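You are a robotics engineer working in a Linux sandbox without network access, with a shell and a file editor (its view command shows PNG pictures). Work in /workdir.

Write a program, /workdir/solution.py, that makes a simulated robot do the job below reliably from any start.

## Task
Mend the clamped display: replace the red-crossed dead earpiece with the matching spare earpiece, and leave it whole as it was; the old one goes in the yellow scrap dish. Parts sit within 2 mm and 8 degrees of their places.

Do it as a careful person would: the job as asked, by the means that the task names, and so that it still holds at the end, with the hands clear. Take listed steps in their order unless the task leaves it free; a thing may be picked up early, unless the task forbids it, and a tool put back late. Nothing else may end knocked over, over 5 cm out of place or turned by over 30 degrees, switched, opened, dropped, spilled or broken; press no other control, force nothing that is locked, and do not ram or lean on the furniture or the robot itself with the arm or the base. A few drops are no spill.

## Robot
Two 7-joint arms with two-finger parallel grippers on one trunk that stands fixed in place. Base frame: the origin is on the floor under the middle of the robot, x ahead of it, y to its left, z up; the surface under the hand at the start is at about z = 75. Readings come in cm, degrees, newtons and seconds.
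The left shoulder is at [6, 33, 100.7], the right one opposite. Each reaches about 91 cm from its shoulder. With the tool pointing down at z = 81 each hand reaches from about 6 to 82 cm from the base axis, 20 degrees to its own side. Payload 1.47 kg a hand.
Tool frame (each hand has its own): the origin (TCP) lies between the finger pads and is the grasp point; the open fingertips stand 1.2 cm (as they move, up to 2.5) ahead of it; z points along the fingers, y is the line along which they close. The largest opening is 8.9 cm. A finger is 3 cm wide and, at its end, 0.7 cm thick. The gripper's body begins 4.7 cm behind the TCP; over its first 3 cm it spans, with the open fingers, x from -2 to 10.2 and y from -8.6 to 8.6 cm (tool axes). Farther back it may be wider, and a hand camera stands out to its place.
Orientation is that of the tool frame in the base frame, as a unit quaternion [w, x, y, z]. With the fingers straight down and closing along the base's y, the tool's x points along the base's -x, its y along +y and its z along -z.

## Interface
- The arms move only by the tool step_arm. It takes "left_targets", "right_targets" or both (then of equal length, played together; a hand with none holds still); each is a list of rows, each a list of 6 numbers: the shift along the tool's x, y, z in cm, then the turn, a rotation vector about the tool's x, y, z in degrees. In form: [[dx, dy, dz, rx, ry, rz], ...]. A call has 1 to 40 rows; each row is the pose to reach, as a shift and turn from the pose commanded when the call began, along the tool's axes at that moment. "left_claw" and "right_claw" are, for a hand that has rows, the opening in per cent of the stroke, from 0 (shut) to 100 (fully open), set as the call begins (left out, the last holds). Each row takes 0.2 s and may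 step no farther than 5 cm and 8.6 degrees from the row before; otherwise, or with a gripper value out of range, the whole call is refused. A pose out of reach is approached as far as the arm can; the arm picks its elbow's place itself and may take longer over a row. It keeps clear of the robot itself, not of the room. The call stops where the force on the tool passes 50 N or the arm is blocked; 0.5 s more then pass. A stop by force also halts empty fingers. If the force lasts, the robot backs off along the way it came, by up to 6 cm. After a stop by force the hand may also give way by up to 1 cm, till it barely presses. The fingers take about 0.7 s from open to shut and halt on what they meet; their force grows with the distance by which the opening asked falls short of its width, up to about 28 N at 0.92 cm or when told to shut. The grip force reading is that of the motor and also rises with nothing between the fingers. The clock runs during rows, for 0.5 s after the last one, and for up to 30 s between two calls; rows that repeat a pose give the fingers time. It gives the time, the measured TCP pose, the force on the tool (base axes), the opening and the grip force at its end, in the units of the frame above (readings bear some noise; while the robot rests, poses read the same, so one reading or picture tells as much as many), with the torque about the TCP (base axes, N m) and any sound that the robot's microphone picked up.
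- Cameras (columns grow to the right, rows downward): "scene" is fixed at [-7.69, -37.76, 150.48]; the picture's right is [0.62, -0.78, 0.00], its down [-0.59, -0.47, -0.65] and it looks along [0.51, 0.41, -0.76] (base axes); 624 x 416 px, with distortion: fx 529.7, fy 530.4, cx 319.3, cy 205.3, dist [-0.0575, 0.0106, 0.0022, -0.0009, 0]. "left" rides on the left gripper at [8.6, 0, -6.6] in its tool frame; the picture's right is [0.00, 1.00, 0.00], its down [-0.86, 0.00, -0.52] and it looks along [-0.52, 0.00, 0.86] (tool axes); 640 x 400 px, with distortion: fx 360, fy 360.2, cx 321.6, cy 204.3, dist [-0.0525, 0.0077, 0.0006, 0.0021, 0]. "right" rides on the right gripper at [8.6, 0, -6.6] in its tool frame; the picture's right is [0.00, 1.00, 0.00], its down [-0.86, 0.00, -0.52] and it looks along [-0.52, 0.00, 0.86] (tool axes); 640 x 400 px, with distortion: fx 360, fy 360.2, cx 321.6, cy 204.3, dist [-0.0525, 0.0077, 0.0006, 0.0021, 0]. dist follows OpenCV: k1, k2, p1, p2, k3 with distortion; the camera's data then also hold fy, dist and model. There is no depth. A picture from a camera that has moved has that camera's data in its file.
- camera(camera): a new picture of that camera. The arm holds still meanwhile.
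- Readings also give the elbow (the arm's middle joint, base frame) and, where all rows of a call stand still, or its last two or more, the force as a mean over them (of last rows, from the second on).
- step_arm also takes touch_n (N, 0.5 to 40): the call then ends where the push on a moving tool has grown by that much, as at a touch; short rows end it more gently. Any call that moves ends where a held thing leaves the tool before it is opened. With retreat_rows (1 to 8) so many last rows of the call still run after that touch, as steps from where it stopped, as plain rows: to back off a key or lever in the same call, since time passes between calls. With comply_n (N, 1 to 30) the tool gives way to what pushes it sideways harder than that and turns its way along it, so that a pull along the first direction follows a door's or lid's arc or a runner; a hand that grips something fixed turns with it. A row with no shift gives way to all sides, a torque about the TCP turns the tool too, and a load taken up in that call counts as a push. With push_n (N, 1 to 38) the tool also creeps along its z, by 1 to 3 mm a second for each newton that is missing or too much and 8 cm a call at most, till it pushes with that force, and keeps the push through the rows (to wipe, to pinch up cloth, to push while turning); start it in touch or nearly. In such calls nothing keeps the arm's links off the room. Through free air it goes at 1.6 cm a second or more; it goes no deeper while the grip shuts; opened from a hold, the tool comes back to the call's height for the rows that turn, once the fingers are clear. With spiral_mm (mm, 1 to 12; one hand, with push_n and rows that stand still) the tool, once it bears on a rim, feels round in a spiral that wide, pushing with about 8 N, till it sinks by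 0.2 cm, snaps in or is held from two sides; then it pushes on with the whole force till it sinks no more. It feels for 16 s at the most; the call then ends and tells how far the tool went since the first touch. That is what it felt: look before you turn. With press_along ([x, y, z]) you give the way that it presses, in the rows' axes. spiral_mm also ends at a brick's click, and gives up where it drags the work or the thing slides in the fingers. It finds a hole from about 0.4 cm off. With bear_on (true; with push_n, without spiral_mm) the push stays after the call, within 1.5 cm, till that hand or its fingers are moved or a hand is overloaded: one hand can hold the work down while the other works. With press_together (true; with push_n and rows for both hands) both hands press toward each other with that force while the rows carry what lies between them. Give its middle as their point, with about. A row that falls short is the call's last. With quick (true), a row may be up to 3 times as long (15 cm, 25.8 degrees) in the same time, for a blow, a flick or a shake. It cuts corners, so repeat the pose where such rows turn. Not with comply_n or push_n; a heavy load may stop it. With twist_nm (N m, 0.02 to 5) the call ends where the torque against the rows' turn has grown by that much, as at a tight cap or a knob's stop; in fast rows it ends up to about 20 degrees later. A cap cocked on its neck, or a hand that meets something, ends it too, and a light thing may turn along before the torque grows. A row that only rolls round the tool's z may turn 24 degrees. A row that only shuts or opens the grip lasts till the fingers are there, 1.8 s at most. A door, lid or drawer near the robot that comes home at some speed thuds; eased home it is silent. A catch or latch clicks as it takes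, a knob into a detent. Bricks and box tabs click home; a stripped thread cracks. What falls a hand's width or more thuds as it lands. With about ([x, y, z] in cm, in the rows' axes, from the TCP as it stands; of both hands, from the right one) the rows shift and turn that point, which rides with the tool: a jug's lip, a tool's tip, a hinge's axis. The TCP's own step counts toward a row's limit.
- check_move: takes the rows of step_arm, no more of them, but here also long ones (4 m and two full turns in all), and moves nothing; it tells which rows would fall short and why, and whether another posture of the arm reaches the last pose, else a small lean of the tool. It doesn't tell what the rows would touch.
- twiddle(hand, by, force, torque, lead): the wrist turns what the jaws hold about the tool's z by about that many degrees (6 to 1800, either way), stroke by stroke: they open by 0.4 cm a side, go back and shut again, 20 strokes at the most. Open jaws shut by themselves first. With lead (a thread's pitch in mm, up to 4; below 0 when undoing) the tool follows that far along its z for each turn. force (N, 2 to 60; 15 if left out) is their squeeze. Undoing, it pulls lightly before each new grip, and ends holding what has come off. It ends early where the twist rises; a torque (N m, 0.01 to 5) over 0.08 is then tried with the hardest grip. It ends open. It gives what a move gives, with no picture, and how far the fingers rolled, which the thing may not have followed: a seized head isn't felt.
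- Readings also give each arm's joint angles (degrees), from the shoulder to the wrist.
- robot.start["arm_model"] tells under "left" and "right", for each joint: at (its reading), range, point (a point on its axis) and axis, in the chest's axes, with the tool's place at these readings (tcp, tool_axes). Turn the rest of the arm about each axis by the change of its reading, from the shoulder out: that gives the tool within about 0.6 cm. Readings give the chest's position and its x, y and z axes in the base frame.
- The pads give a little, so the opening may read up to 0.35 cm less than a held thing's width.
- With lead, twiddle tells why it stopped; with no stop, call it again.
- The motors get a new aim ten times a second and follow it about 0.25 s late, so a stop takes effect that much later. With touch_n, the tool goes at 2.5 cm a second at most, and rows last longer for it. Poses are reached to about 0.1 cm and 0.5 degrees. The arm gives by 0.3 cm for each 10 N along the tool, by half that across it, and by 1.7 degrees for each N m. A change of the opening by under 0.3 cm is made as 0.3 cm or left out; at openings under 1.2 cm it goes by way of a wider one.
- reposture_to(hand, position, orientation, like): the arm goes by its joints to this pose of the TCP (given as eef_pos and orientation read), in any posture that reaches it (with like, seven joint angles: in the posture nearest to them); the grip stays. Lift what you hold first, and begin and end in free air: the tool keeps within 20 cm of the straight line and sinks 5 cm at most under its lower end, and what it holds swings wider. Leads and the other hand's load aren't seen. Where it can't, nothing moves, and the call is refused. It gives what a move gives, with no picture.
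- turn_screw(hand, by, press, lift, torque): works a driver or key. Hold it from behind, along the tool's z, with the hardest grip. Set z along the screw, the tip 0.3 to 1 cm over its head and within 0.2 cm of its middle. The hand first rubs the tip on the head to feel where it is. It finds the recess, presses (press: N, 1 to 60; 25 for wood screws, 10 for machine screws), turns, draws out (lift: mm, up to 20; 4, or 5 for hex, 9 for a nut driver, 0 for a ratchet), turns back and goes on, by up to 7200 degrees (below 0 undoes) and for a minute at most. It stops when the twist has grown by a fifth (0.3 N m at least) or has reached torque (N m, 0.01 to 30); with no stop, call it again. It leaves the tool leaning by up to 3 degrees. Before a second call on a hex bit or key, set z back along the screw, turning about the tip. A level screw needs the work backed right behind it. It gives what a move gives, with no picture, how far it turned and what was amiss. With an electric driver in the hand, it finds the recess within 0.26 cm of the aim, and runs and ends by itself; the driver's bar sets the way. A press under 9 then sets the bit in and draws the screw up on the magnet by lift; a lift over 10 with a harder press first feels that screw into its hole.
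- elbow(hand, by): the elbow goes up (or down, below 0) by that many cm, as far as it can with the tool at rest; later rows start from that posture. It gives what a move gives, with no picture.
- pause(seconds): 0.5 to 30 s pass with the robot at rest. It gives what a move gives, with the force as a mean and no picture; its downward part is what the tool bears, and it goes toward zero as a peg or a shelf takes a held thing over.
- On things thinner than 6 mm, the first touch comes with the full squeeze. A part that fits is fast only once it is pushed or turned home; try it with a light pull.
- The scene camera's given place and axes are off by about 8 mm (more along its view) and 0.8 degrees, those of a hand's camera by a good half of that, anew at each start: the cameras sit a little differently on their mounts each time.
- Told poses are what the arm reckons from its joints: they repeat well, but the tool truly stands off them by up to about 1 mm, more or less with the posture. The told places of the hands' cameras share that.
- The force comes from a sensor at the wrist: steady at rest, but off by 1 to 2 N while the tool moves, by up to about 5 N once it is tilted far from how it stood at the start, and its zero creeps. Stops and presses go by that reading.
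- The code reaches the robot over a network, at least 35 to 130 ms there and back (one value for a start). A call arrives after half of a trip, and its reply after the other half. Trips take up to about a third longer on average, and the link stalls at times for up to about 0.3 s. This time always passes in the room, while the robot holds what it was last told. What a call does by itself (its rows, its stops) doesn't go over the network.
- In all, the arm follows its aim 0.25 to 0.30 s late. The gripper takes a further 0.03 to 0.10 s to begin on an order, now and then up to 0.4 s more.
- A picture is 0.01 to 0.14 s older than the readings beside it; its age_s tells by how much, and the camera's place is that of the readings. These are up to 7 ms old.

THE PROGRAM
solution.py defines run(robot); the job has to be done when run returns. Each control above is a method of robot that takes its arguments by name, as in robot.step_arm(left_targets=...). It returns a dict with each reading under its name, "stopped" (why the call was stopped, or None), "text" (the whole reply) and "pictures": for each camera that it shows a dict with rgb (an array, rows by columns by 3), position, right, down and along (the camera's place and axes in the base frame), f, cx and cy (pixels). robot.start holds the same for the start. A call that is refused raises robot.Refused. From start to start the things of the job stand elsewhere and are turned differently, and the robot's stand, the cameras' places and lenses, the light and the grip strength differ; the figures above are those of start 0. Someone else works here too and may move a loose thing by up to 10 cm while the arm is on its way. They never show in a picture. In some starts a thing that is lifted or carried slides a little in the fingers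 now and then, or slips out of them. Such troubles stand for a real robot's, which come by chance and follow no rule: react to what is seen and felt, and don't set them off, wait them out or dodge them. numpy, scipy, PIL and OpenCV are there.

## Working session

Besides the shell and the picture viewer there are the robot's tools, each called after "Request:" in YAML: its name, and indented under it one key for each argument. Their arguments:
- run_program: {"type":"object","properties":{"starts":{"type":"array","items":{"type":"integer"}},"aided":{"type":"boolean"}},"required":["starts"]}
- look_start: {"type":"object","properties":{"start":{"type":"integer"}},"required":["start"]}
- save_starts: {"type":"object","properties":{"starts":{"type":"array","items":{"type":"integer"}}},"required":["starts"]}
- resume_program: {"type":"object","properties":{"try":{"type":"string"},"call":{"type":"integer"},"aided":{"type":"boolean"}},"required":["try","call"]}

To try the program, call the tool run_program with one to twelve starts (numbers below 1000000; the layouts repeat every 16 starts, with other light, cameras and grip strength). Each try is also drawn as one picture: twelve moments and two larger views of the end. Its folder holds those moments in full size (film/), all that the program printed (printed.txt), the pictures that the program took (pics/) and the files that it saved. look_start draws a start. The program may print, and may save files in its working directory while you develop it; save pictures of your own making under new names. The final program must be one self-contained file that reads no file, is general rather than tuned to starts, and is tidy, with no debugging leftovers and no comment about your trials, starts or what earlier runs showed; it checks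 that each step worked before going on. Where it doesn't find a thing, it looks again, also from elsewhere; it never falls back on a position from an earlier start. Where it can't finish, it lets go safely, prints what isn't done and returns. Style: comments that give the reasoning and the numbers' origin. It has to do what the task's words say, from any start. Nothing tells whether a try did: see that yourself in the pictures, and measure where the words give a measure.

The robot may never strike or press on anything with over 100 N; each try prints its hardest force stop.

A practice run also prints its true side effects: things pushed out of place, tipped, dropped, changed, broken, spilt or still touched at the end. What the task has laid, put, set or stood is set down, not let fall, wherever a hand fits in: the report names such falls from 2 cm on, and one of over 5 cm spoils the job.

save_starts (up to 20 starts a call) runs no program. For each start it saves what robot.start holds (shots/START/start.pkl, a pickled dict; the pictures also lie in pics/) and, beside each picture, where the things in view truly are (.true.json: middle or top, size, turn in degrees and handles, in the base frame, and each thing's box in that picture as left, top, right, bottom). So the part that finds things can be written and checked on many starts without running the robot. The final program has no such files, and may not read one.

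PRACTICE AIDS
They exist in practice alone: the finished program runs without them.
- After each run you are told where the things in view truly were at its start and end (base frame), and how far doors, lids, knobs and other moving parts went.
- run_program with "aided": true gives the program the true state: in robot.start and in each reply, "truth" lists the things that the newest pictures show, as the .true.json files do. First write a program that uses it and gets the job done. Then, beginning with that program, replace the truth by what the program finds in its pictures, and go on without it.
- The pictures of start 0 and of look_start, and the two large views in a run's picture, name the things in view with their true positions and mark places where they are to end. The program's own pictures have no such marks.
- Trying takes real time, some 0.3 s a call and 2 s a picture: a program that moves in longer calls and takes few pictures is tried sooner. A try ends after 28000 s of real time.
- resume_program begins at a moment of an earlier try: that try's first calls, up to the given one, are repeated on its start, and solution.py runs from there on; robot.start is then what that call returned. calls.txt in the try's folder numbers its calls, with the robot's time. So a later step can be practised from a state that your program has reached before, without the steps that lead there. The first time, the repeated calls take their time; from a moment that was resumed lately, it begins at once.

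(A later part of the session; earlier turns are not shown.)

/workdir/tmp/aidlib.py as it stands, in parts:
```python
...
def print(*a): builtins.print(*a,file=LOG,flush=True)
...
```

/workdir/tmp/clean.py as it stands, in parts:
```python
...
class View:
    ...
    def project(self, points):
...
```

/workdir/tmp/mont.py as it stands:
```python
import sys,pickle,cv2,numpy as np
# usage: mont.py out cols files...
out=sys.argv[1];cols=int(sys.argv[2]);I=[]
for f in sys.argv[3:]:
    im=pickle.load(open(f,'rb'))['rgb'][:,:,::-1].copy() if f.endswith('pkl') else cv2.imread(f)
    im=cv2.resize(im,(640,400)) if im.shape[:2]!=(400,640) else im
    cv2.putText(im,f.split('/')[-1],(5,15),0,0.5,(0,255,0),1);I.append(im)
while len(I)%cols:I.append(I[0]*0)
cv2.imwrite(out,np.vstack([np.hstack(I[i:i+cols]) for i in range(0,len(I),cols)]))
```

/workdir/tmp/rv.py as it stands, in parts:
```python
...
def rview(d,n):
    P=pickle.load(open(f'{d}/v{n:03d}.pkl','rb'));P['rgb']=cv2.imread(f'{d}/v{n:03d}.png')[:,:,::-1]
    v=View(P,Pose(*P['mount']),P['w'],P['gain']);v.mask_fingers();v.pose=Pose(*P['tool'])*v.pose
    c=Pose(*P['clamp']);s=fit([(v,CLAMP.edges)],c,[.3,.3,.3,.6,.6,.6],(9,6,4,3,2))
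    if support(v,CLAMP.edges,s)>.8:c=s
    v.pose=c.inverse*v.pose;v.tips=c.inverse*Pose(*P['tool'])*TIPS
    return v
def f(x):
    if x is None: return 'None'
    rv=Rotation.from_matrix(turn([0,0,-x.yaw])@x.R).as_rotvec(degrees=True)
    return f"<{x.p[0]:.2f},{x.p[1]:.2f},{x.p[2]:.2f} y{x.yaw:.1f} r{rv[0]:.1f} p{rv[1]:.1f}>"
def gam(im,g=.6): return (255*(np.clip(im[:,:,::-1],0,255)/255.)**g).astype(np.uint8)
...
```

```bash
cd /workdir; awk '/>> scrap/,/>> install spare/' runs/018_start32/log.txt | grep -v -E "clamp <|pic |share" | cut -c1-170 | sed -n 4,100p
```

```text
  < scan scrap dish = <-6.88,-18.68,-1.63 y21.5 r0.6 p-2.0>
      80.3 n10 <4.61,0.05,2.24 y0.1 r-0.2 p-0.1> F [0.2, 0.2, 0.1] w 5.31  
    detect dead earpiece <0.06,-0.03,-0.08 y-0.2 r-0.1 p-0.3> [1.   1.   0.73 0.65]
  < find dead earpiece = view <0.06,-0.03,-0.08 y-0.2 r-0.1 p-0.3>
      82.0 n2 <4.67,-0.04,2.41 y-0.1 r-0.0 p-0.4> F [-0.1, 0.0, 0.1] w 5.31  
    detect dead earpiece <0.05,-0.03,-0.06 y-0.1 r-0.0 p-0.2> [1.   1.   0.66 0.62]
  < find dead earpiece = view <0.05,-0.03,-0.06 y-0.1 r-0.0 p-0.2>
      83.9 n3 <0.72,-0.08,2.22 y-0.2 r-0.1 p0.3> F [0.2, 0.2, 0.4] w 2.0  
      85.1 n3 <0.69,-0.02,1.09 y0.3 r-0.2 p-0.5> F [0.0, 0.2, 0.0] w 2.0 {'touch_n': 6} 
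  < measure dead earpiece = <0.03,-0.03,-0.00 y-0.0 r0.4 p0.1>
      86.3 n2 <0.67,-0.00,1.13 y-0.1 r-0.5 p0.1> F [-0.1, -0.1, 0.4] w 2.0  
      87.7 n4 <0.68,-0.04,0.46 y-0.1 r0.3 p0.1> F [-0.1, 0.2, 0.0] w 2.0 {'touch_n': 4} 
      89.6 n18 <0.71,-0.01,0.27 y-0.1 r0.3 p0.1> F [0.1, 0.1, 0.6] w 2.0 {'touch_n': 1.5} ['stopped in row 7 ']
      90.9 n2 <0.77,0.00,0.41 y-0.1 r0.3 p0.0> F [0.0, -0.3, 2.6] w 0.64  
      92.1 n2 <0.71,-0.01,0.30 y-0.1 r0.3 p0.0> F [-0.3, 0.1, 0.8] w 2.03  
  < pick dead earpiece <0.03,-0.03,-0.00 y-0.0 r0.4 p0.1> = False in_hand <-0.73,-0.00,-0.42 y0.0 r0.0 p0.1>
      93.1 n2 <0.72,-0.08,2.28 y-0.1 r-0.5 p0.0> F [0.0, 0.1, 0.0] w 2.03  
      95.5 n9 <-5.92,-18.66,14.01 y-0.1 r0.1 p0.1> F [0.0, 0.1, 0.1] w 5.37  
    detect scrap dish <-6.92,-18.69,-1.54 y21.6 r1.0 p-1.7> [0.97 0.53 0.53 0.49]
  < scan scrap dish = <-6.92,-18.69,-1.54 y21.6 r1.0 p-1.7>
      98.4 n10 <4.69,0.05,2.21 y-0.0 r-0.3 p0.0> F [0.0, 0.1, -0.1] w 5.37  
    detect dead earpiece <0.06,-0.02,-0.07 y-0.1 r-0.1 p-0.4> [1.   1.   0.63 0.56]
  < find dead earpiece = view <0.06,-0.02,-0.07 y-0.1 r-0.1 p-0.4>
      100.1 n2 <4.75,-0.05,2.35 y-0.1 r-0.0 p-0.4> F [-0.2, 0.0, 0.1] w 5.37  
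    detect dead earpiece <0.06,-0.02,-0.06 y-0.0 r-0.1 p-0.2> [1.   1.   0.68 0.65]
  < find dead earpiece = view <0.06,-0.02,-0.06 y-0.0 r-0.1 p-0.2>
      102.0 n3 <0.68,-0.09,2.24 y0.3 r-0.2 p-0.0> F [0.4, 0.1, 0.4] w 2.03  
      103.3 n3 <0.66,-0.02,1.14 y-0.1 r-0.6 p-0.4> F [-0.2, 0.2, 0.2] w 2.03 {'touch_n': 6} 
  < measure dead earpiece = <0.03,-0.02,-0.01 y0.1 r0.2 p0.1>
      104.4 n2 <0.71,-0.03,1.14 y-0.1 r0.4 p-0.2> F [-0.3, 0.3, 0.0] w 2.03  
      105.8 n4 <0.75,-0.02,0.47 y0.4 r-0.3 p-0.2> F [-0.1, 0.0, 0.1] w 2.03 {'touch_n': 4} 
      107.6 n18 <0.71,0.04,0.25 y0.4 r-0.4 p-0.2> F [-0.4, 0.0, 0.7] w 2.03 {'touch_n': 1.5} ['stopped in row 6 ']
      108.8 n2 <0.77,0.07,0.38 y0.4 r-0.3 p-0.3> F [-0.1, -0.2, 2.9] w 0.67  
      110.0 n2 <0.67,-0.02,0.28 y0.4 r-0.4 p-0.2> F [-0.1, 0.1, 0.0] w 2.0  
  < pick dead earpiece <0.03,-0.02,-0.01 y0.1 r0.2 p0.1> = False in_hand <-0.74,-0.00,-0.39 y0.0 r0.0 p0.4>
      111.0 n2 <0.67,0.02,2.25 y0.4 r0.1 p0.2> F [-0.3, 0.3, -0.2] w 2.0  
      113.4 n9 <-6.04,-18.70,13.97 y-0.1 r0.2 p-0.1> F [0.1, 0.2, 0.3] w 5.28  
    detect scrap dish <-6.90,-18.69,-1.61 y21.6 r0.7 p-1.9> [0.99 0.55 0.53 0.46]
  < scan scrap dish = <-6.90,-18.69,-1.61 y21.6 r0.7 p-1.9>
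      116.4 n10 <4.79,-0.00,2.27 y-0.1 r-0.3 p-0.3> F [-0.1, 0.3, 0.0] w 5.28  
    detect dead earpiece <0.06,-0.02,-0.09 y-0.1 r-0.1 p-0.6> [1.   1.   0.64 0.6 ]
  < find dead earpiece = view <0.06,-0.02,-0.09 y-0.1 r-0.1 p-0.6>
      118.1 n2 <4.68,0.01,2.30 y-0.2 r0.3 p-0.3> F [0.2, 0.1, 0.0] w 5.28  
    detect dead earpiece <0.06,-0.02,-0.08 y-0.1 r-0.0 p-0.6> [1.   1.   0.67 0.62]
  < find dead earpiece = view <0.06,-0.02,-0.08 y-0.1 r-0.0 p-0.6>
      120.0 n3 <0.69,-0.02,2.30 y0.3 r-0.3 p0.1> F [0.0, -0.1, 0.1] w 2.0  
      121.3 n3 <0.76,-0.02,1.06 y-0.2 r-0.6 p-0.2> F [0.0, 0.3, 0.1] w 2.0 {'touch_n': 6} 
  < measure dead earpiece = <0.03,-0.03,-0.01 y0.1 r0.2 p0.1>
      122.4 n2 <0.68,-0.07,1.06 y-0.2 r0.3 p-0.2> F [0.1, 0.3, 0.3] w 2.0  
      123.7 n3 <0.63,-0.02,0.43 y0.4 r-0.5 p-0.2> F [0.1, 0.1, 0.1] w 2.0 {'touch_n': 4} 
      125.4 n17 <0.64,-0.02,0.25 y0.4 r-0.5 p-0.2> F [0.0, 0.4, 0.4] w 2.0 {'touch_n': 1.5} ['stopped in row 6 ']
      126.8 n2 <0.70,0.07,0.39 y0.4 r0.0 p-0.0> F [-0.1, 1.0, 3.8] w 0.64  
      128.0 n2 <0.64,-0.00,0.28 y0.4 r0.0 p-0.0> F [0.2, 0.2, 0.0] w 1.97  
  < pick dead earpiece <0.03,-0.03,-0.01 y0.1 r0.2 p0.1> = False in_hand <-0.67,-0.00,-0.40 y0.0 r0.0 p0.1>
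      129.0 n2 <0.61,-0.01,2.28 y0.4 r-0.5 p0.3> F [0.0, 0.4, 0.2] w 1.97  
      131.4 n9 <-5.96,-18.67,13.89 y0.1 r-0.2 p-0.2> F [0.1, 0.0, 0.0] w 5.25  
    detect scrap dish <-6.91,-18.69,-1.58 y21.5 r0.5 p-1.9> [0.96 0.57 0.5  0.45]
  < scan scrap dish = <-6.91,-18.69,-1.58 y21.5 r0.5 p-1.9>
      134.6 n10 <4.75,0.05,2.43 y-0.0 r-0.0 p-0.4> F [0.1, 0.3, 0.4] w 5.25  
    detect dead earpiece <0.05,-0.02,-0.08 y-0.1 r-0.0 p-0.5> [1.   1.   0.62 0.54]
  < find dead earpiece = view <0.05,-0.02,-0.08 y-0.1 r-0.0 p-0.5>
      136.2 n2 <4.77,0.01,2.34 y-0.2 r0.2 p0.1> F [0.1, 0.2, 0.2] w 5.25  
    detect dead earpiece <0.06,-0.02,-0.10 y-0.1 r-0.3 p-0.7> [1.   1.   0.66 0.56]
  < find dead earpiece = view <0.06,-0.02,-0.10 y-0.1 r-0.3 p-0.7>
      138.0 n3 <0.65,-0.05,2.24 y-0.3 r-0.3 p-0.6> F [0.2, 0.0, 0.1] w 1.97  
      139.3 n3 <0.68,-0.06,1.05 y0.3 r-0.3 p-0.6> F [0.1, 0.0, 0.1] w 1.97 {'touch_n': 6} 
  < measure dead earpiece = <0.02,-0.02,-0.01 y0.0 r0.1 p0.0>
      140.4 n2 <0.71,0.01,1.09 y-0.2 r-0.1 p0.5> F [0.4, 0.1, 0.4] w 1.97  
      141.8 n4 <0.68,-0.07,0.48 y0.3 r-0.1 p-0.2> F [0.2, 0.2, 0.2] w 1.97 {'touch_n': 4} 
      143.8 n18 <0.66,-0.04,0.19 y0.3 r-0.1 p-0.2> F [0.0, -0.3, 0.4] w 1.97 {'touch_n': 1.5} ['stopped in row 7 ']
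      145.2 n2 <0.72,-0.20,0.59 y0.2 r-0.4 p-0.1> F [-3.8, -5.3, 10.1] w 0.23  
      146.9 n2 <0.69,-0.20,0.56 y0.2 r-0.4 p-0.1> F [0.1, 0.1, 0.1] w 2.03  
  < pick dead earpiece <0.02,-0.02,-0.01 y0.0 r0.1 p0.0> = False in_hand <-0.70,0.00,-0.60 y0.0 r0.0 p0.1>
      148.0 n2 <0.63,-0.06,1.92 y0.2 r-0.0 p0.4> F [0.3, 0.1, 0.1] w 2.03  
      150.5 n9 <-6.01,-18.68,14.02 y-0.4 r-0.0 p-0.3> F [0.0, 0.1, 0.4] w 5.31  
    detect scrap dish <-6.89,-18.69,-1.60 y21.4 r0.6 p-1.8> [0.96 0.57 0.54 0.46]
  < scan scrap dish = <-6.89,-18.69,-1.60 y21.4 r0.6 p-1.8>
      153.4 n10 <4.57,-0.12,2.17 y0.5 r-0.0 p-0.0> F [0.1, 0.0, 0.4] w 5.31  
    detect dead earpiece <0.07,0.02,-0.10 y0.2 r-0.3 p-0.4> [1.   1.   0.66 0.64]
  < find dead earpiece = view <0.07,0.02,-0.10 y0.2 r-0.3 p-0.4>
      155.0 n2 <4.77,-0.06,2.31 y-0.5 r-0.1 p-0.5> F [0.1, 0.2, 0.2] w 5.31  
    detect dead earpiece <0.04,0.02,-0.03 y0.3 r-0.2 p0.1> [1.   1.   0.67 0.6 ]
  < find dead earpiece = view <0.04,0.02,-0.03 y0.3 r-0.2 p0.1>
      156.8 n3 <0.69,-0.01,2.31 y0.6 r-0.1 p0.4> F [0.1, 0.2, 0.4] w 2.03  
      158.1 n3 <0.68,0.08,1.07 y0.1 r-0.4 p-0.1> F [-0.2, -0.1, 0.3] w 2.03 {'touch_n': 6} 
  < measure dead earpiece = <0.04,0.02,-0.02 y0.3 r0.1 p0.1>
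      159.2 n2 <0.75,0.02,1.11 y0.5 r0.1 p-0.4> F [0.1, 0.2, 0.1] w 2.03  
      160.7 n4 <0.64,0.05,0.47 y0.5 r-0.3 p-0.1> F [0.3, 0.3, 0.1] w 2.03 {'touch_n': 4} 
      163.0 n18 <0.64,0.07,0.20 y0.1 r0.0 p0.4> F [0.2, 0.0, 0.5] w 2.03 {'touch_n': 1.5} ['stopped in row 9 ']
      164.2 n2 <0.63,0.04,0.20 y0.1 r0.0 p0.4> F [0.2, -0.1, 0.0] w 1.19  
      165.6 n4 <0.62,0.02,0.93 y0.1 r0.0 p-0.4> F [0.3, 0.2, 0.1] w 1.19  
  < pick dead earpiece <0.04,0.02,-0.02 y0.3 r0.1 p0.1> = True in_hand <-0.60,-0.00,-0.22 y0.0 r0.0 p-0.3>
      168.2 n10 <-0.85,-8.50,0.98 y0.1 r-0.3 p-0.1> F [0.2, 0.2, 0.1] w 1.19  
  < carry <-1.50,-8.50,0.03 y0.0 r0.0 p0.0> = True
      171.5 n13 <-7.87,-18.01,0.94 y21.4 r0.1 p-0.1> F [0.6, 0.4, 0.1] w 1.19  
  < carry <-8.38,-18.20,-1.23 y21.4 r0.6 p-1.8> = True
      173.3 n6 <-7.79,-18.01,-0.43 y21.4 r0.1 p-0.1> F [0.4, 0.1, 0.3] w 1.19 {'touch_n': 4} 
```

```bash
cd /workdir; for d in runs/017* runs/018*; do echo -n "$(basename $d) "; grep -B4 "< pick dead" $d/log.txt | grep "'touch_n': 1.5" | sed -E 's/.*(<[^>]*>).*/\1/' | tr '\n' ' '; echo; done; grep -n "pic " runs/018_start32/log.txt | sed -n 12,20p
python3 - <<'EOF'
import sys; sys.path.insert(0,'/workdir/tmp')
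from rv import *
d='/workdir/runs/018_start32'
ims=[]
for n in (14,16):
    v=rview(d,n); print(n,f(v.tips))
    uv=v.project(np.array([[0.6,0,0.2]]))[0]
    im=cv2.resize(gam(cv2.imread(f'{d}/v{n:03d}.png')[:,:,::-1],.55),None,fx=3,fy=3,interpolation=cv2.INTER_CUBIC)
    ims.append(cv2.getRectSubPix(im,(800,800),tuple(map(float,uv*3))))
cv2.imwrite('/workdir/tmp/o.png',np.hstack(ims))
EOF
```

```text
017_start16 <0.58,0.02,0.02 y-0.0 r0.0 p-0.5> 
017_start20 <0.68,-0.02,-0.00 y0.1 r0.2 p-0.3> 
017_start21 <0.69,-0.04,0.00 y0.2 r-0.3 p0.1> 
017_start25 <0.67,0.01,0.02 y0.3 r-0.1 p-0.1> 
017_start26 <0.68,0.00,0.04 y0.4 r0.2 p-0.4> 
017_start29 <0.66,-0.03,-0.01 y0.3 r-0.0 p0.3> 
018_start32 <0.71,-0.01,0.27 y-0.1 r0.3 p0.1> <0.71,0.04,0.25 y0.4 r-0.4 p-0.2> <0.64,-0.02,0.25 y0.4 r-0.5 p-0.2> <0.66,-0.04,0.19 y0.3 r-0.1 p-0.2> <0.64,0.07,0.20 y0.1 r0.0 p0.4> 
018_start33 <0.65,-0.04,0.05 y0.4 r-0.3 p0.1> 
018_start34 <0.65,0.01,0.04 y0.0 r-0.2 p-0.3> 
018_start35 <0.68,-0.01,0.00 y0.1 r-0.1 p-0.0> 
018_start36 <0.65,-0.05,-0.00 y0.5 r-0.2 p-0.3> 
018_start37 <0.63,-0.02,0.05 y0.3 r0.1 p-0.7> 
018_start38 <0.66,-0.08,0.01 y0.4 r-0.2 p0.2> 
018_start39 <0.75,-0.05,0.03 y0.2 r-0.2 p-0.1> 
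018_start40 <0.73,0.00,0.00 y0.4 r-0.2 p0.2> 
018_start41 <0.66,-0.01,-0.02 y0.4 r0.3 p0.3> 
018_start42 <0.62,-0.00,0.06 y0.5 r0.1 p-0.1> <0.67,0.06,0.01 y-0.4 r-0.2 p-0.3> 
018_start43 <0.68,0.03,0.03 y0.2 r0.2 p-0.2> 
82:    pic 12
89:    pic 13
94:    pic 14
99:    pic 15
105:    pic 16
117:    pic 17
122:    pic 18
127:    pic 19
133:    pic 20
14 <4.61,0.05,2.23 y-0.1 r-0.5 p-0.1>
16 <0.66,-0.02,1.13 y0.4 r-0.1 p-0.3>
```

View /workdir/tmp/o.png

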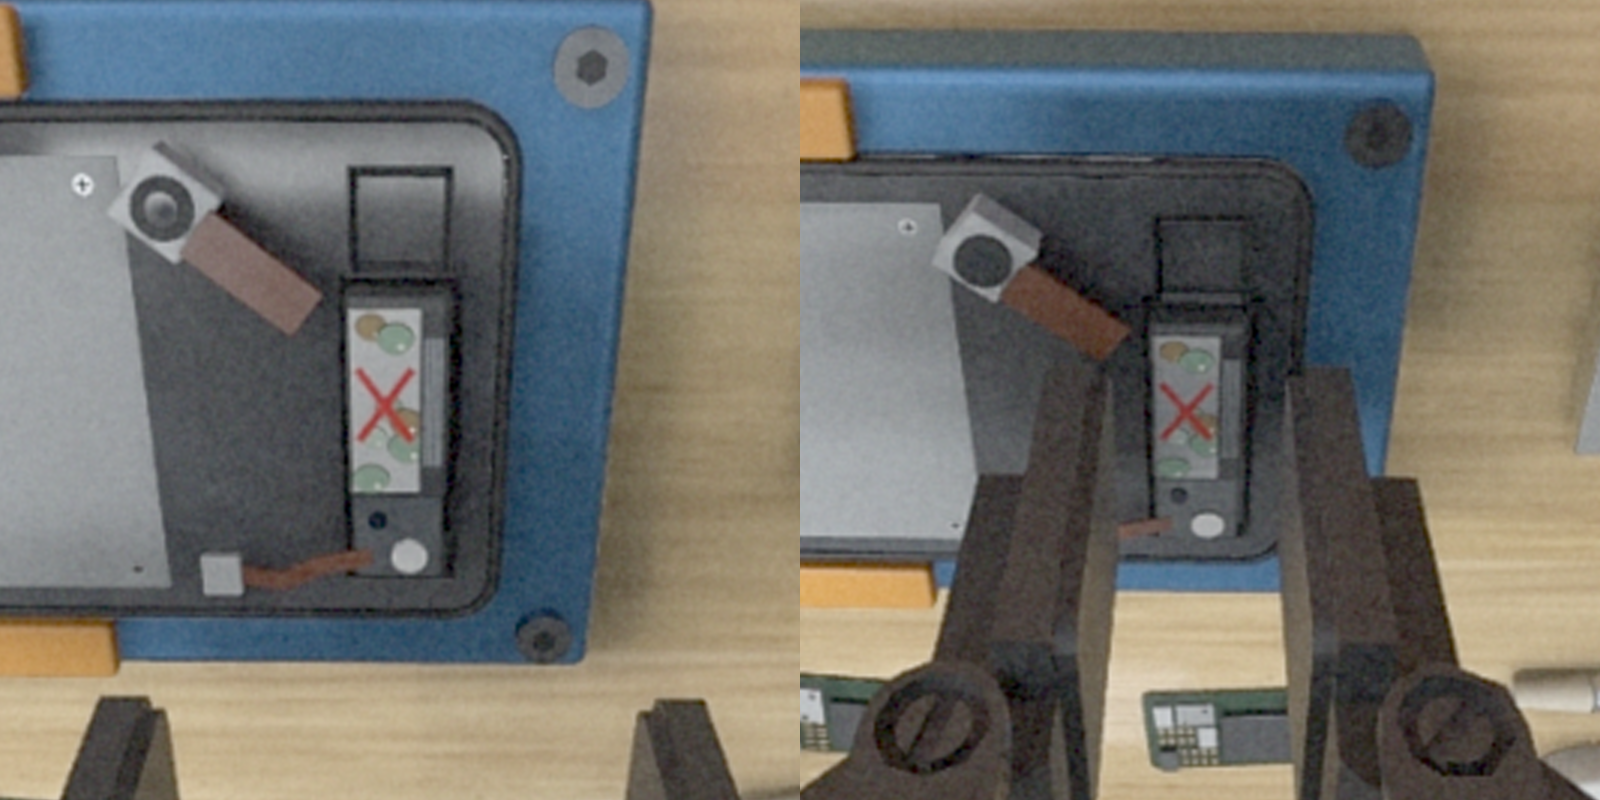

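```bash
cd /workdir; awk '/>> set_aside selfie/,/>> scrap/' runs/018_start32/log.txt | grep -v -E "clamp <|share" | cut -c1-170 | tail -22; awk '/>> install spare/,/>> install bracket/' runs/018_start32/log.txt | grep -E "^  <|detect|>>|heard" | cut -c1-170; python3 tmp/mont.py tmp/o.png 3 runs/018_start32/v01[0-5].png
```

```text
      57.4 n3 <-2.48,0.01,1.27 y0.5 r-0.2 p0.2> F [0.2, 0.1, 0.2] w 1.71 {'touch_n': 6} 
    pic 11
  < measure selfie camera = <-0.00,-0.01,-0.02 y0.2 r-0.8 p-0.1>
      58.6 n2 <-2.47,-0.01,1.28 y-0.2 r0.3 p-0.3> F [0.0, 0.0, 0.2] w 1.71  
      60.0 n4 <-2.51,-0.06,0.47 y0.2 r-0.2 p0.0> F [0.2, 0.0, 0.2] w 1.71 {'touch_n': 4} 
      62.5 n18 <-2.57,-0.01,0.03 y0.2 r-0.2 p0.0> F [0.1, 0.2, 0.3] w 1.71 {'touch_n': 1.5} ['stopped in row 10']
      63.7 n2 <-2.53,-0.00,0.13 y0.2 r-0.2 p-0.1> F [-0.5, -0.4, 2.7] w 0.93  ['heard: pop']
      64.9 n3 <-2.55,-0.05,0.46 y0.2 r-0.2 p0.0> F [0.2, 0.2, 0.1] w 0.93  
  < pick selfie camera <-0.00,-0.01,-0.02 y0.2 r-0.8 p-0.1> = True in_hand <2.53,-0.00,-0.15 y0.0 r0.0 p-0.0>
      67.3 n9 <1.83,-5.97,0.69 y0.2 r0.3 p-0.4> F [0.0, 0.5, 0.0] w 0.93  
  < carry <4.30,-6.00,0.03 y0.0 r0.0 p0.0> = True
      68.3 n2 <1.72,-5.91,0.67 y-0.4 r-0.3 p0.2> F [0.1, 0.2, -0.1] w 0.93 {'touch_n': 4} 
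      71.2 n18 <1.78,-6.01,0.11 y0.2 r-0.3 p0.0> F [0.0, 0.1, 0.7] w 0.93 {'touch_n': 1.5} ['stopped in row 12']
      72.4 n2 <1.78,-6.01,0.11 y0.2 r-0.3 p0.0> F [0.0, 0.2, 0.2] w 1.71  
  < put <4.30,-6.00,0.03 y0.0 r0.0 p0.0> = None
      73.5 n2 <1.75,-6.01,2.27 y0.2 r0.2 p-0.3> F [-0.2, -0.1, 0.1] w 1.71  
      74.7 n3 <5.78,-6.07,2.27 y-0.3 r-0.3 p-0.1> F [-0.1, 0.2, 0.2] w 5.31  
    pic 12
    detect selfie camera <4.39,-6.00,-0.10 y0.4 r-0.1 p-0.8> [1.   1.   0.79 0.69]
  < find selfie camera = view <4.39,-6.00,-0.10 y0.4 r-0.1 p-0.8>
  < set_aside selfie camera <4.30,-6.00,0.03 y0.0 r0.0 p0.0> <4.30,-9.50,0.03 y0.0 r0.0 p0.0> = None
>> scrap 
>> install spare earpiece
    detect spare earpiece <-11.02,2.10,-0.70 y-9.9 r0.1 p0.2> [1.   1.   0.74 0.62]
  < find spare earpiece = view <-11.02,2.10,-0.70 y-9.9 r0.1 p0.2>
  < measure spare earpiece = <-11.00,2.10,-0.73 y-9.9 r-0.2 p0.1>
  < pick spare earpiece <-11.00,2.10,-0.73 y-9.9 r-0.2 p0.1> = True in_hand <-0.61,0.00,0.03 y0.0 r0.0 p-0.1>
  < carry <0.00,0.00,0.00 y0.0 r0.0 p0.0> = True
  < check_grip  = None in_hand <-0.38,0.06,-0.04 y-0.2 r-0.2 p-0.9>
  < put <0.00,0.00,0.00 y0.0 r0.0 p0.0> = None
    detect spare earpiece <-0.27,0.05,0.05 y-0.5 r-0.2 p2.0> [1.   1.   0.66 0.62]
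  < find spare earpiece = view <-0.27,0.05,0.05 y-0.5 r-0.2 p2.0>
  < measure spare earpiece = <-0.31,0.05,0.14 y-0.4 r0.1 p2.8>
  < pick spare earpiece <-0.31,0.05,0.14 y-0.4 r0.1 p2.8> = True in_hand <-0.67,0.00,-0.06 y0.0 r0.0 p2.9>
  < carry <0.00,0.00,0.00 y0.0 r0.0 p0.0> = True
  < check_grip  = None in_hand <-0.66,0.00,-0.11 y0.1 r0.1 p2.6>
  < put <0.00,0.00,0.00 y0.0 r0.0 p0.0> = None
    detect spare earpiece <0.02,0.02,-0.08 y-0.3 r-0.2 p-0.3> [1.   1.   0.62 0.58]
  < find spare earpiece = view <0.02,0.02,-0.08 y-0.3 r-0.2 p-0.3>
  < measure spare earpiece = <-0.01,0.02,-0.02 y-0.2 r0.1 p0.1>
  < install spare earpiece = None
>> install selfie camera
    detect selfie camera <-1.11,-2.13,-0.05 y47.2 r-0.4 p-1.7> [1.   1.   0.72 0.69]
    detect selfie camera <-1.15,-2.15,0.04 y48.0 r-0.7 p-0.3> [0.95 0.64 0.64 0.62]
  < find selfie camera = view <-1.15,-2.15,0.04 y48.0 r-0.7 p-0.3>
  < measure selfie camera = <-1.10,-2.14,-0.02 y47.8 r-1.2 p-1.0>
  < pick selfie camera <-1.10,-2.14,-0.02 y47.8 r-1.2 p-1.0> = True in_hand <2.54,0.00,-0.16 y0.0 r0.0 p-1.0>
  < carry <0.00,0.00,0.00 y0.0 r0.0 p0.0> = True
  < check_grip  = None in_hand <2.50,0.01,-0.15 y0.7 r0.0 p0.0>
  < put <0.00,0.00,0.00 y0.0 r0.0 p0.0> = None
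    detect selfie camera <0.02,-0.00,0.12 y0.6 r0.1 p0.0> [1.   0.95 0.59 0.59]
  < find selfie camera = view <0.02,-0.00,0.12 y0.6 r0.1 p0.0>
  < measure selfie camera = <0.03,-0.01,0.11 y0.5 r-0.1 p-0.2>
      266.5 n8 <-2.44,0.13,0.48 y-0.1 r0.1 p-0.2> F [-4.4, -3.9, 19.3] w 0.0 {'push_n': 20} ['heard: snap']
  < press selfie camera = None
    detect selfie camera <-0.01,-0.00,-0.00 y0.3 r0.0 p-0.1> [1.   0.97 0.62 0.59]
  < find selfie camera = view <-0.01,-0.00,-0.00 y0.3 r0.0 p-0.1>
  < measure selfie camera = <-0.00,0.01,-0.01 y0.4 r0.8 p-0.2>
  < install selfie camera = None
>> install bracket
```

View /workdir/tmp/o.png

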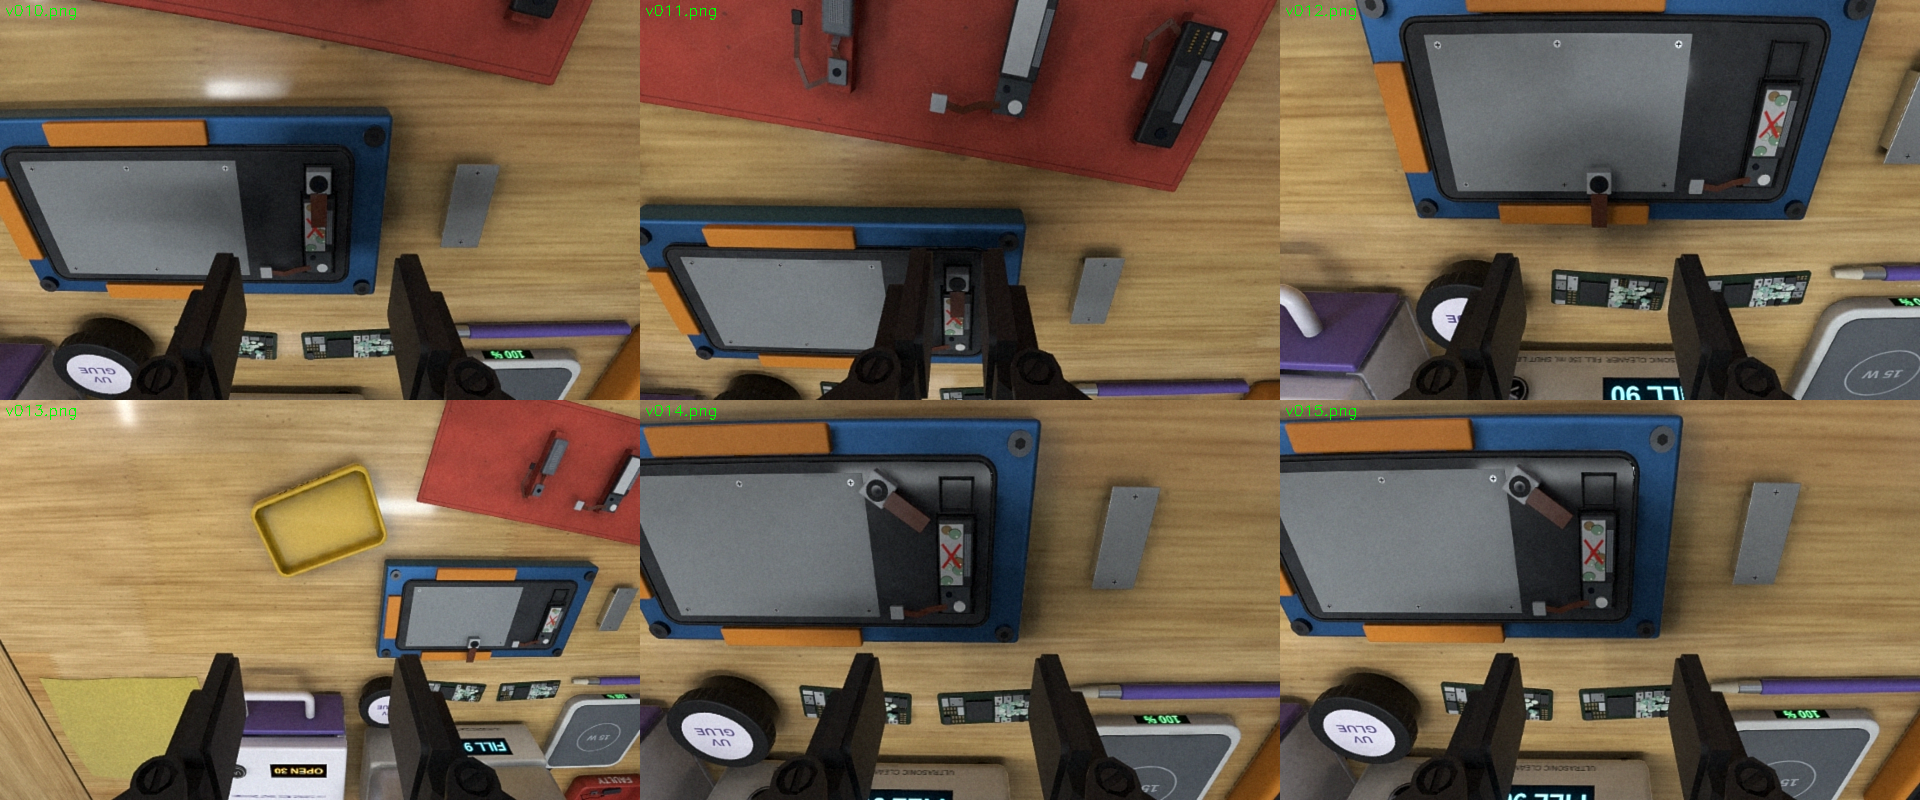

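```bash
cd /workdir; show(){ echo "== $1 $2"; awk "/>> $2/,/< $3/" runs/018_start$1/log.txt | grep -v -E "clamp <" | cut -c1-150; }
show 42 scrap "pick dead.*True" | sed -n 14,26p
show 39 "install spare" "install spare" | grep -A22 "< pick" | head -34
show 35 "install selfie" "install selfie" | grep -A26 "< pick" | head -36
show 38 "install selfie" "install selfie" | grep -A26 "< pick" | head -36
```

```text
  < find dead earpiece = view <0.03,-0.01,-0.05 y0.8 r0.2 p-0.5>
      86.9 n3 <0.65,-0.06,2.31 y1.1 r-0.2 p-0.7> F [-0.4, -0.1, -0.1] w 2.0  
      88.2 n3 <0.63,0.05,1.08 y0.4 r0.1 p-0.1> F [-0.5, 0.0, 0.0] w 2.0 {'touch_n': 6} 
    pic 16
  < measure dead earpiece = <0.01,-0.01,0.01 y0.9 r0.4 p0.0>
    share 1.0
      89.5 n2 <0.76,0.02,1.13 y1.2 r-0.4 p-0.5> F [-0.4, 0.0, 0.1] w 2.0  
      90.9 n4 <0.63,-0.03,0.46 y1.1 r-0.4 p-0.5> F [-0.3, 0.3, 0.1] w 2.0 {'touch_n': 4} 
      93.3 n17 <0.62,-0.00,0.06 y0.5 r0.1 p-0.1> F [-0.3, -0.1, -0.1] w 2.0 {'touch_n': 1.5} ['stopped in row 9 ']
      94.8 n2 <0.70,-0.17,0.56 y0.6 r-0.0 p-0.4> F [-4.1, -5.4, 12.9] w 0.4  
      96.8 n2 <0.72,-0.15,0.51 y0.6 r-0.0 p-0.3> F [-0.5, -0.2, -0.1] w 2.0  
  < pick dead earpiece <0.01,-0.01,0.01 y0.9 r0.4 p0.0> = False in_hand <-0.69,0.00,-0.55 y0.0 r0.0 p0.4>
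      97.9 n2 <0.58,-0.01,1.88 y0.6 r-0.0 p-0.3> F [-0.4, 0.0, -0.1] w 2.0  
  < pick spare earpiece <-10.39,3.73,-0.75 y-2.1 r-0.1 p-0.1> = True in_hand <-0.63,-0.00,0.04 y0.0 r0.0 p-0.0>
      123.6 n13 <0.70,-0.00,0.92 y0.3 r-0.2 p-0.3> F [0.1, 0.3, -0.3] w 1.2  
  < carry <0.00,0.00,0.00 y0.0 r0.0 p0.0> = True
    pic 21
  < check_grip  = None in_hand <-0.45,0.02,-0.01 y-0.2 r-0.0 p0.1>
    share 0.9
      124.9 n3 <0.41,0.04,0.54 y-0.1 r0.3 p0.0> F [0.2, 0.2, -0.1] w 1.2 {'touch_n': 4} 
      127.3 n19 <0.45,0.02,0.17 y-0.1 r0.3 p0.0> F [-0.2, 0.1, 0.3] w 1.2 {'touch_n': 1.5} ['stopped in row 9 ']
      128.5 n2 <0.44,-0.02,0.17 y-0.1 r-0.2 p0.4> F [0.2, 0.5, -0.4] w 2.04  
  < put <0.00,0.00,0.00 y0.0 r0.0 p0.0> = None
      129.5 n2 <0.43,0.02,2.31 y-0.1 r-0.0 p-0.4> F [0.4, 0.5, 0.0] w 2.04  
      130.7 n3 <4.65,-0.05,2.21 y-0.0 r-0.0 p0.4> F [0.6, 0.3, -0.2] w 5.33  
    pic 22
    detect spare earpiece <-0.13,0.05,0.07 y-0.3 r0.0 p1.6> [1.   1.   0.68 0.64]
  < find spare earpiece = view <-0.13,0.05,0.07 y-0.3 r0.0 p1.6>
      132.6 n3 <0.55,0.06,2.30 y-0.2 r0.2 p-0.3> F [0.3, 0.4, -0.1] w 2.04  
      133.8 n3 <0.47,0.00,1.12 y-0.2 r-0.3 p0.2> F [0.3, 0.3, 0.0] w 1.99 {'touch_n': 6} 
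    pic 23
  < measure spare earpiece = <-0.16,0.04,0.13 y-0.2 r-0.2 p2.4>
    share 1.0
      134.9 n2 <0.51,0.11,1.18 y-0.0 r-0.2 p0.2> F [0.4, 0.3, -0.2] w 2.04  
      136.3 n4 <0.51,0.03,0.52 y-0.1 r0.0 p-0.4> F [0.3, 0.2, 0.2] w 2.04 {'touch_n': 4} 
      139.2 n18 <0.52,0.03,0.04 y-0.1 r0.0 p-0.4> F [0.3, 0.2, 0.3] w 2.04 {'touch_n': 1.5} ['stopped in row 11']
--
  < pick spare earpiece <-0.16,0.04,0.13 y-0.2 r-0.2 p2.4> = True in_hand <-0.68,0.00,-0.04 y0.0 r0.0 p2.5>
      143.1 n2 <0.65,0.01,0.97 y-0.1 r0.0 p0.3> F [0.2, 0.5, -0.3] w 1.2  
  < carry <0.00,0.00,0.00 y0.0 r0.0 p0.0> = True
    pic 24
  < check_grip  = None in_hand <-0.60,0.02,-0.11 y0.0 r0.1 p2.0>
    share 0.95
      144.3 n2 <0.65,-0.04,0.66 y-0.3 r-0.5 p0.1> F [0.0, 0.3, -0.2] w 1.2 {'touch_n': 4} 
      147.3 n18 <0.61,-0.01,0.15 y-0.2 r-0.5 p0.1> F [-0.1, 0.1, 0.3] w 1.2 {'touch_n': 1.5} ['stopped in row 12']
      148.5 n2 <0.60,-0.01,0.13 y0.1 r-0.3 p-0.2> F [0.2, 0.3, 0.1] w 2.04  
  < put <0.00,0.00,0.00 y0.0 r0.0 p0.0> = None
  < pick selfie camera <4.33,-5.98,-0.05 y0.3 r-0.3 p-0.3> = True in_hand <2.45,0.00,-0.07 y0.0 r0.0 p-0.1>
      152.6 n9 <-2.42,0.02,0.67 y0.1 r0.2 p0.3> F [-0.5, 0.4, 0.2] w 0.88  
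  < carry <0.00,0.00,0.00 y0.0 r0.0 p0.0> = True
    pic 26
  < check_grip  = None in_hand <2.41,0.00,-0.01 y0.2 r-0.0 p-0.5>
    share 0.83
      153.7 n2 <-2.38,0.03,0.53 y0.1 r-0.1 p-0.1> F [-0.3, 0.3, 0.9] w 0.88 {'touch_n': 4} 
      154.8 n18 <-2.38,0.03,0.52 y0.1 r-0.2 p-0.0> F [-0.4, 0.0, 0.9] w 0.88 {'touch_n': 1.5} ['stopped in row 3 ']
      156.0 n18 <-2.37,0.04,0.53 y0.1 r-0.2 p-0.0> F [-0.3, 0.2, 0.4] w 0.88 {'touch_n': 1.5} ['stopped in row 3 ']
      157.1 n18 <-2.36,0.05,0.53 y0.1 r-0.2 p-0.0> F [-0.3, 0.2, 0.4] w 0.88 {'touch_n': 1.5} ['stopped in row 3 ']
      158.1 n2 <-2.36,0.06,0.53 y0.1 r-0.2 p-0.0> F [-0.2, 0.1, 0.5] w 0.88  
      159.1 n2 <-2.43,-0.02,0.53 y0.1 r-0.2 p-0.0> F [-0.5, 0.5, 0.1] w 0.88  
      160.3 n2 <-2.45,-0.00,0.53 y0.1 r0.3 p0.4> F [-0.4, 0.3, 0.1] w 1.73  
  < put <0.00,0.00,0.00 y0.0 r0.0 p0.0> = None
      161.3 n2 <-2.50,0.07,2.29 y0.1 r-0.2 p-0.0> F [-0.4, 0.1, 0.1] w 1.73  
      162.6 n3 <1.57,-0.11,2.27 y-0.5 r-0.2 p0.1> F [-0.6, 0.4, 0.0] w 5.33  
    pic 27
    detect selfie camera <0.13,-0.01,-0.01 y0.2 r-0.5 p-1.4> [0.87 0.85 0.85 0.85]
  < find selfie camera = view <0.13,-0.01,-0.01 y0.2 r-0.5 p-1.4>
      164.4 n3 <-2.46,0.02,2.31 y0.5 r0.2 p0.4> F [-0.2, 0.1, 0.0] w 1.73  
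      165.7 n3 <-2.37,-0.03,1.29 y0.3 r0.2 p0.4> F [-0.7, 0.5, 0.0] w 1.73 {'touch_n': 6} 
    pic 28
  < measure selfie camera = <0.06,-0.01,0.09 y0.1 r-0.7 p-0.6>
    share 0.87
      166.8 n2 <-2.47,0.01,1.47 y-0.2 r-0.3 p-0.1> F [-0.1, 0.3, 0.2] w 0.0  
      170.9 n23 <-2.49,0.03,0.64 y-0.3 r0.2 p0.3> F [-0.2, 0.5, 0.4] w 0.0 {'touch_n': 1.5} ['stopped in row 17']
      173.1 n8 <-2.45,0.08,0.56 y-0.4 r-0.0 p-0.3> F [-4.6, -5.5, 19.9] w 0.0 {'push_n': 20} 
--
  < pick selfie camera <0.00,0.00,0.09 y0.4 r-1.0 p-0.2> = True in_hand <2.46,-0.00,-0.07 y0.0 r0.0 p0.2>
      187.6 n2 <-2.48,0.06,0.66 y0.0 r-0.1 p0.4> F [-0.5, 0.1, 0.5] w 0.93  
  < carry <0.00,0.00,0.00 y0.0 r0.0 p0.0> = True
    pic 31
  < check_grip  = None in_hand <2.63,0.01,-0.02 y0.4 r-0.0 p-2.9>
    share 0.9
      188.7 n2 <-2.61,0.02,0.61 y-0.2 r-0.1 p0.4> F [-0.4, 0.2, 0.5] w 0.93 {'touch_n': 4} 
      190.9 n18 <-2.63,0.05,0.29 y-0.2 r-0.1 p0.2> F [-0.3, 0.3, 0.5] w 0.93 {'touch_n': 1.5} ['stopped in row 8 ']
  < pick selfie camera <4.32,-6.05,-0.05 y0.5 r0.8 p-0.0> = True in_hand <2.47,-0.00,-0.10 y0.0 r0.0 p0.0>
      153.5 n9 <-2.49,-0.01,0.62 y-0.2 r-0.1 p0.8> F [0.0, -0.2, 0.4] w 0.93  
  < carry <0.00,0.00,0.00 y0.0 r0.0 p0.0> = True
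    pic 26
  < check_grip  = None in_hand <2.55,-0.02,-0.11 y0.3 r-0.0 p-0.8>
    share 0.91
      154.7 n2 <-2.55,0.02,0.65 y-0.1 r-0.3 p0.2> F [-0.3, 0.0, 0.2] w 0.93 {'touch_n': 4} 
      156.6 n18 <-2.49,0.03,0.35 y-0.1 r-0.3 p0.2> F [1.0, 0.0, 0.1] w 0.93 {'touch_n': 1.5} ['stopped in row 7 ']
      157.6 n2 <-2.56,0.04,0.35 y-0.1 r-0.3 p0.2> F [4.5, -1.5, -2.1] w 0.93  
      158.8 n2 <-2.56,0.04,0.34 y-0.1 r-0.3 p0.2> F [0.3, 0.1, 0.0] w 1.71  
  < put <0.00,0.00,0.00 y0.0 r0.0 p0.0> = None
      159.8 n2 <-2.60,-0.01,2.28 y-0.1 r0.1 p-0.4> F [0.0, -0.1, 0.0] w 1.71  
      161.2 n3 <1.53,0.06,2.27 y-0.1 r-0.3 p0.5> F [0.0, -0.2, -0.1] w 5.31  
    pic 27
    detect selfie camera <0.06,0.02,0.06 y1.3 r-0.2 p-0.0> [1.   1.   0.64 0.62]
  < find selfie camera = view <0.06,0.02,0.06 y1.3 r-0.2 p-0.0>
      163.1 n3 <-2.49,-0.06,2.30 y1.5 r0.2 p0.1> F [0.1, -0.1, 0.1] w 1.71  
      164.3 n2 <-2.40,-0.05,1.41 y1.5 r-0.1 p-0.3> F [-0.2, 0.3, 0.3] w 1.71 {'touch_n': 6} 
    pic 28
  < measure selfie camera = <0.03,0.02,0.10 y1.3 r-0.4 p0.1>
    share 1.0
      165.5 n2 <-2.51,-0.01,1.50 y-0.4 r0.2 p0.4> F [0.0, 0.4, 0.3] w 0.0  
      169.4 n23 <-2.48,-0.01,0.61 y0.2 r-0.0 p-0.1> F [0.1, -0.1, 0.7] w 0.0 {'touch_n': 1.5} ['stopped in row 17']
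      171.7 n8 <-2.24,0.22,0.46 y0.2 r-0.0 p-0.5> F [-4.7, -3.0, 18.6] w 0.0 {'push_n': 20} ['heard: snap']
      172.7 n2 <-2.74,-0.23,1.82 y-0.2 r-0.0 p0.7> F [0.2, 0.1, 0.2] w 0.0  
  < press selfie camera = None
      173.7 n2 <-2.73,-0.24,2.36 y-0.4 r-0.2 p0.3> F [-0.1, 0.1, -0.1] w 0.0  
--
  < pick selfie camera <-0.01,0.10,-0.01 y4.0 r0.3 p0.2> = True in_hand <2.49,-0.00,-0.16 y0.0 r0.0 p0.2>
      186.8 n2 <-2.43,0.03,0.86 y0.4 r0.3 p0.1> F [0.0, 0.3, 0.4] w 0.87  ['heard: pop']
  < carry <0.00,0.00,0.00 y0.0 r0.0 p0.0> = True
    pic 31
  < check_grip  = None in_hand <2.49,-0.01,-0.16 y-0.1 r0.0 p-0.4>
    share 0.93
      188.1 n2 <-2.49,-0.01,0.75 y-0.3 r-0.2 p0.2> F [0.2, 0.1, 0.6] w 0.87 {'touch_n': 4} 
      190.8 n20 <-2.50,-0.02,0.30 y-0.3 r-0.2 p0.2> F [-0.1, 0.2, 0.7] w 0.87 {'touch_n': 1.5} ['stopped in row 10']
```

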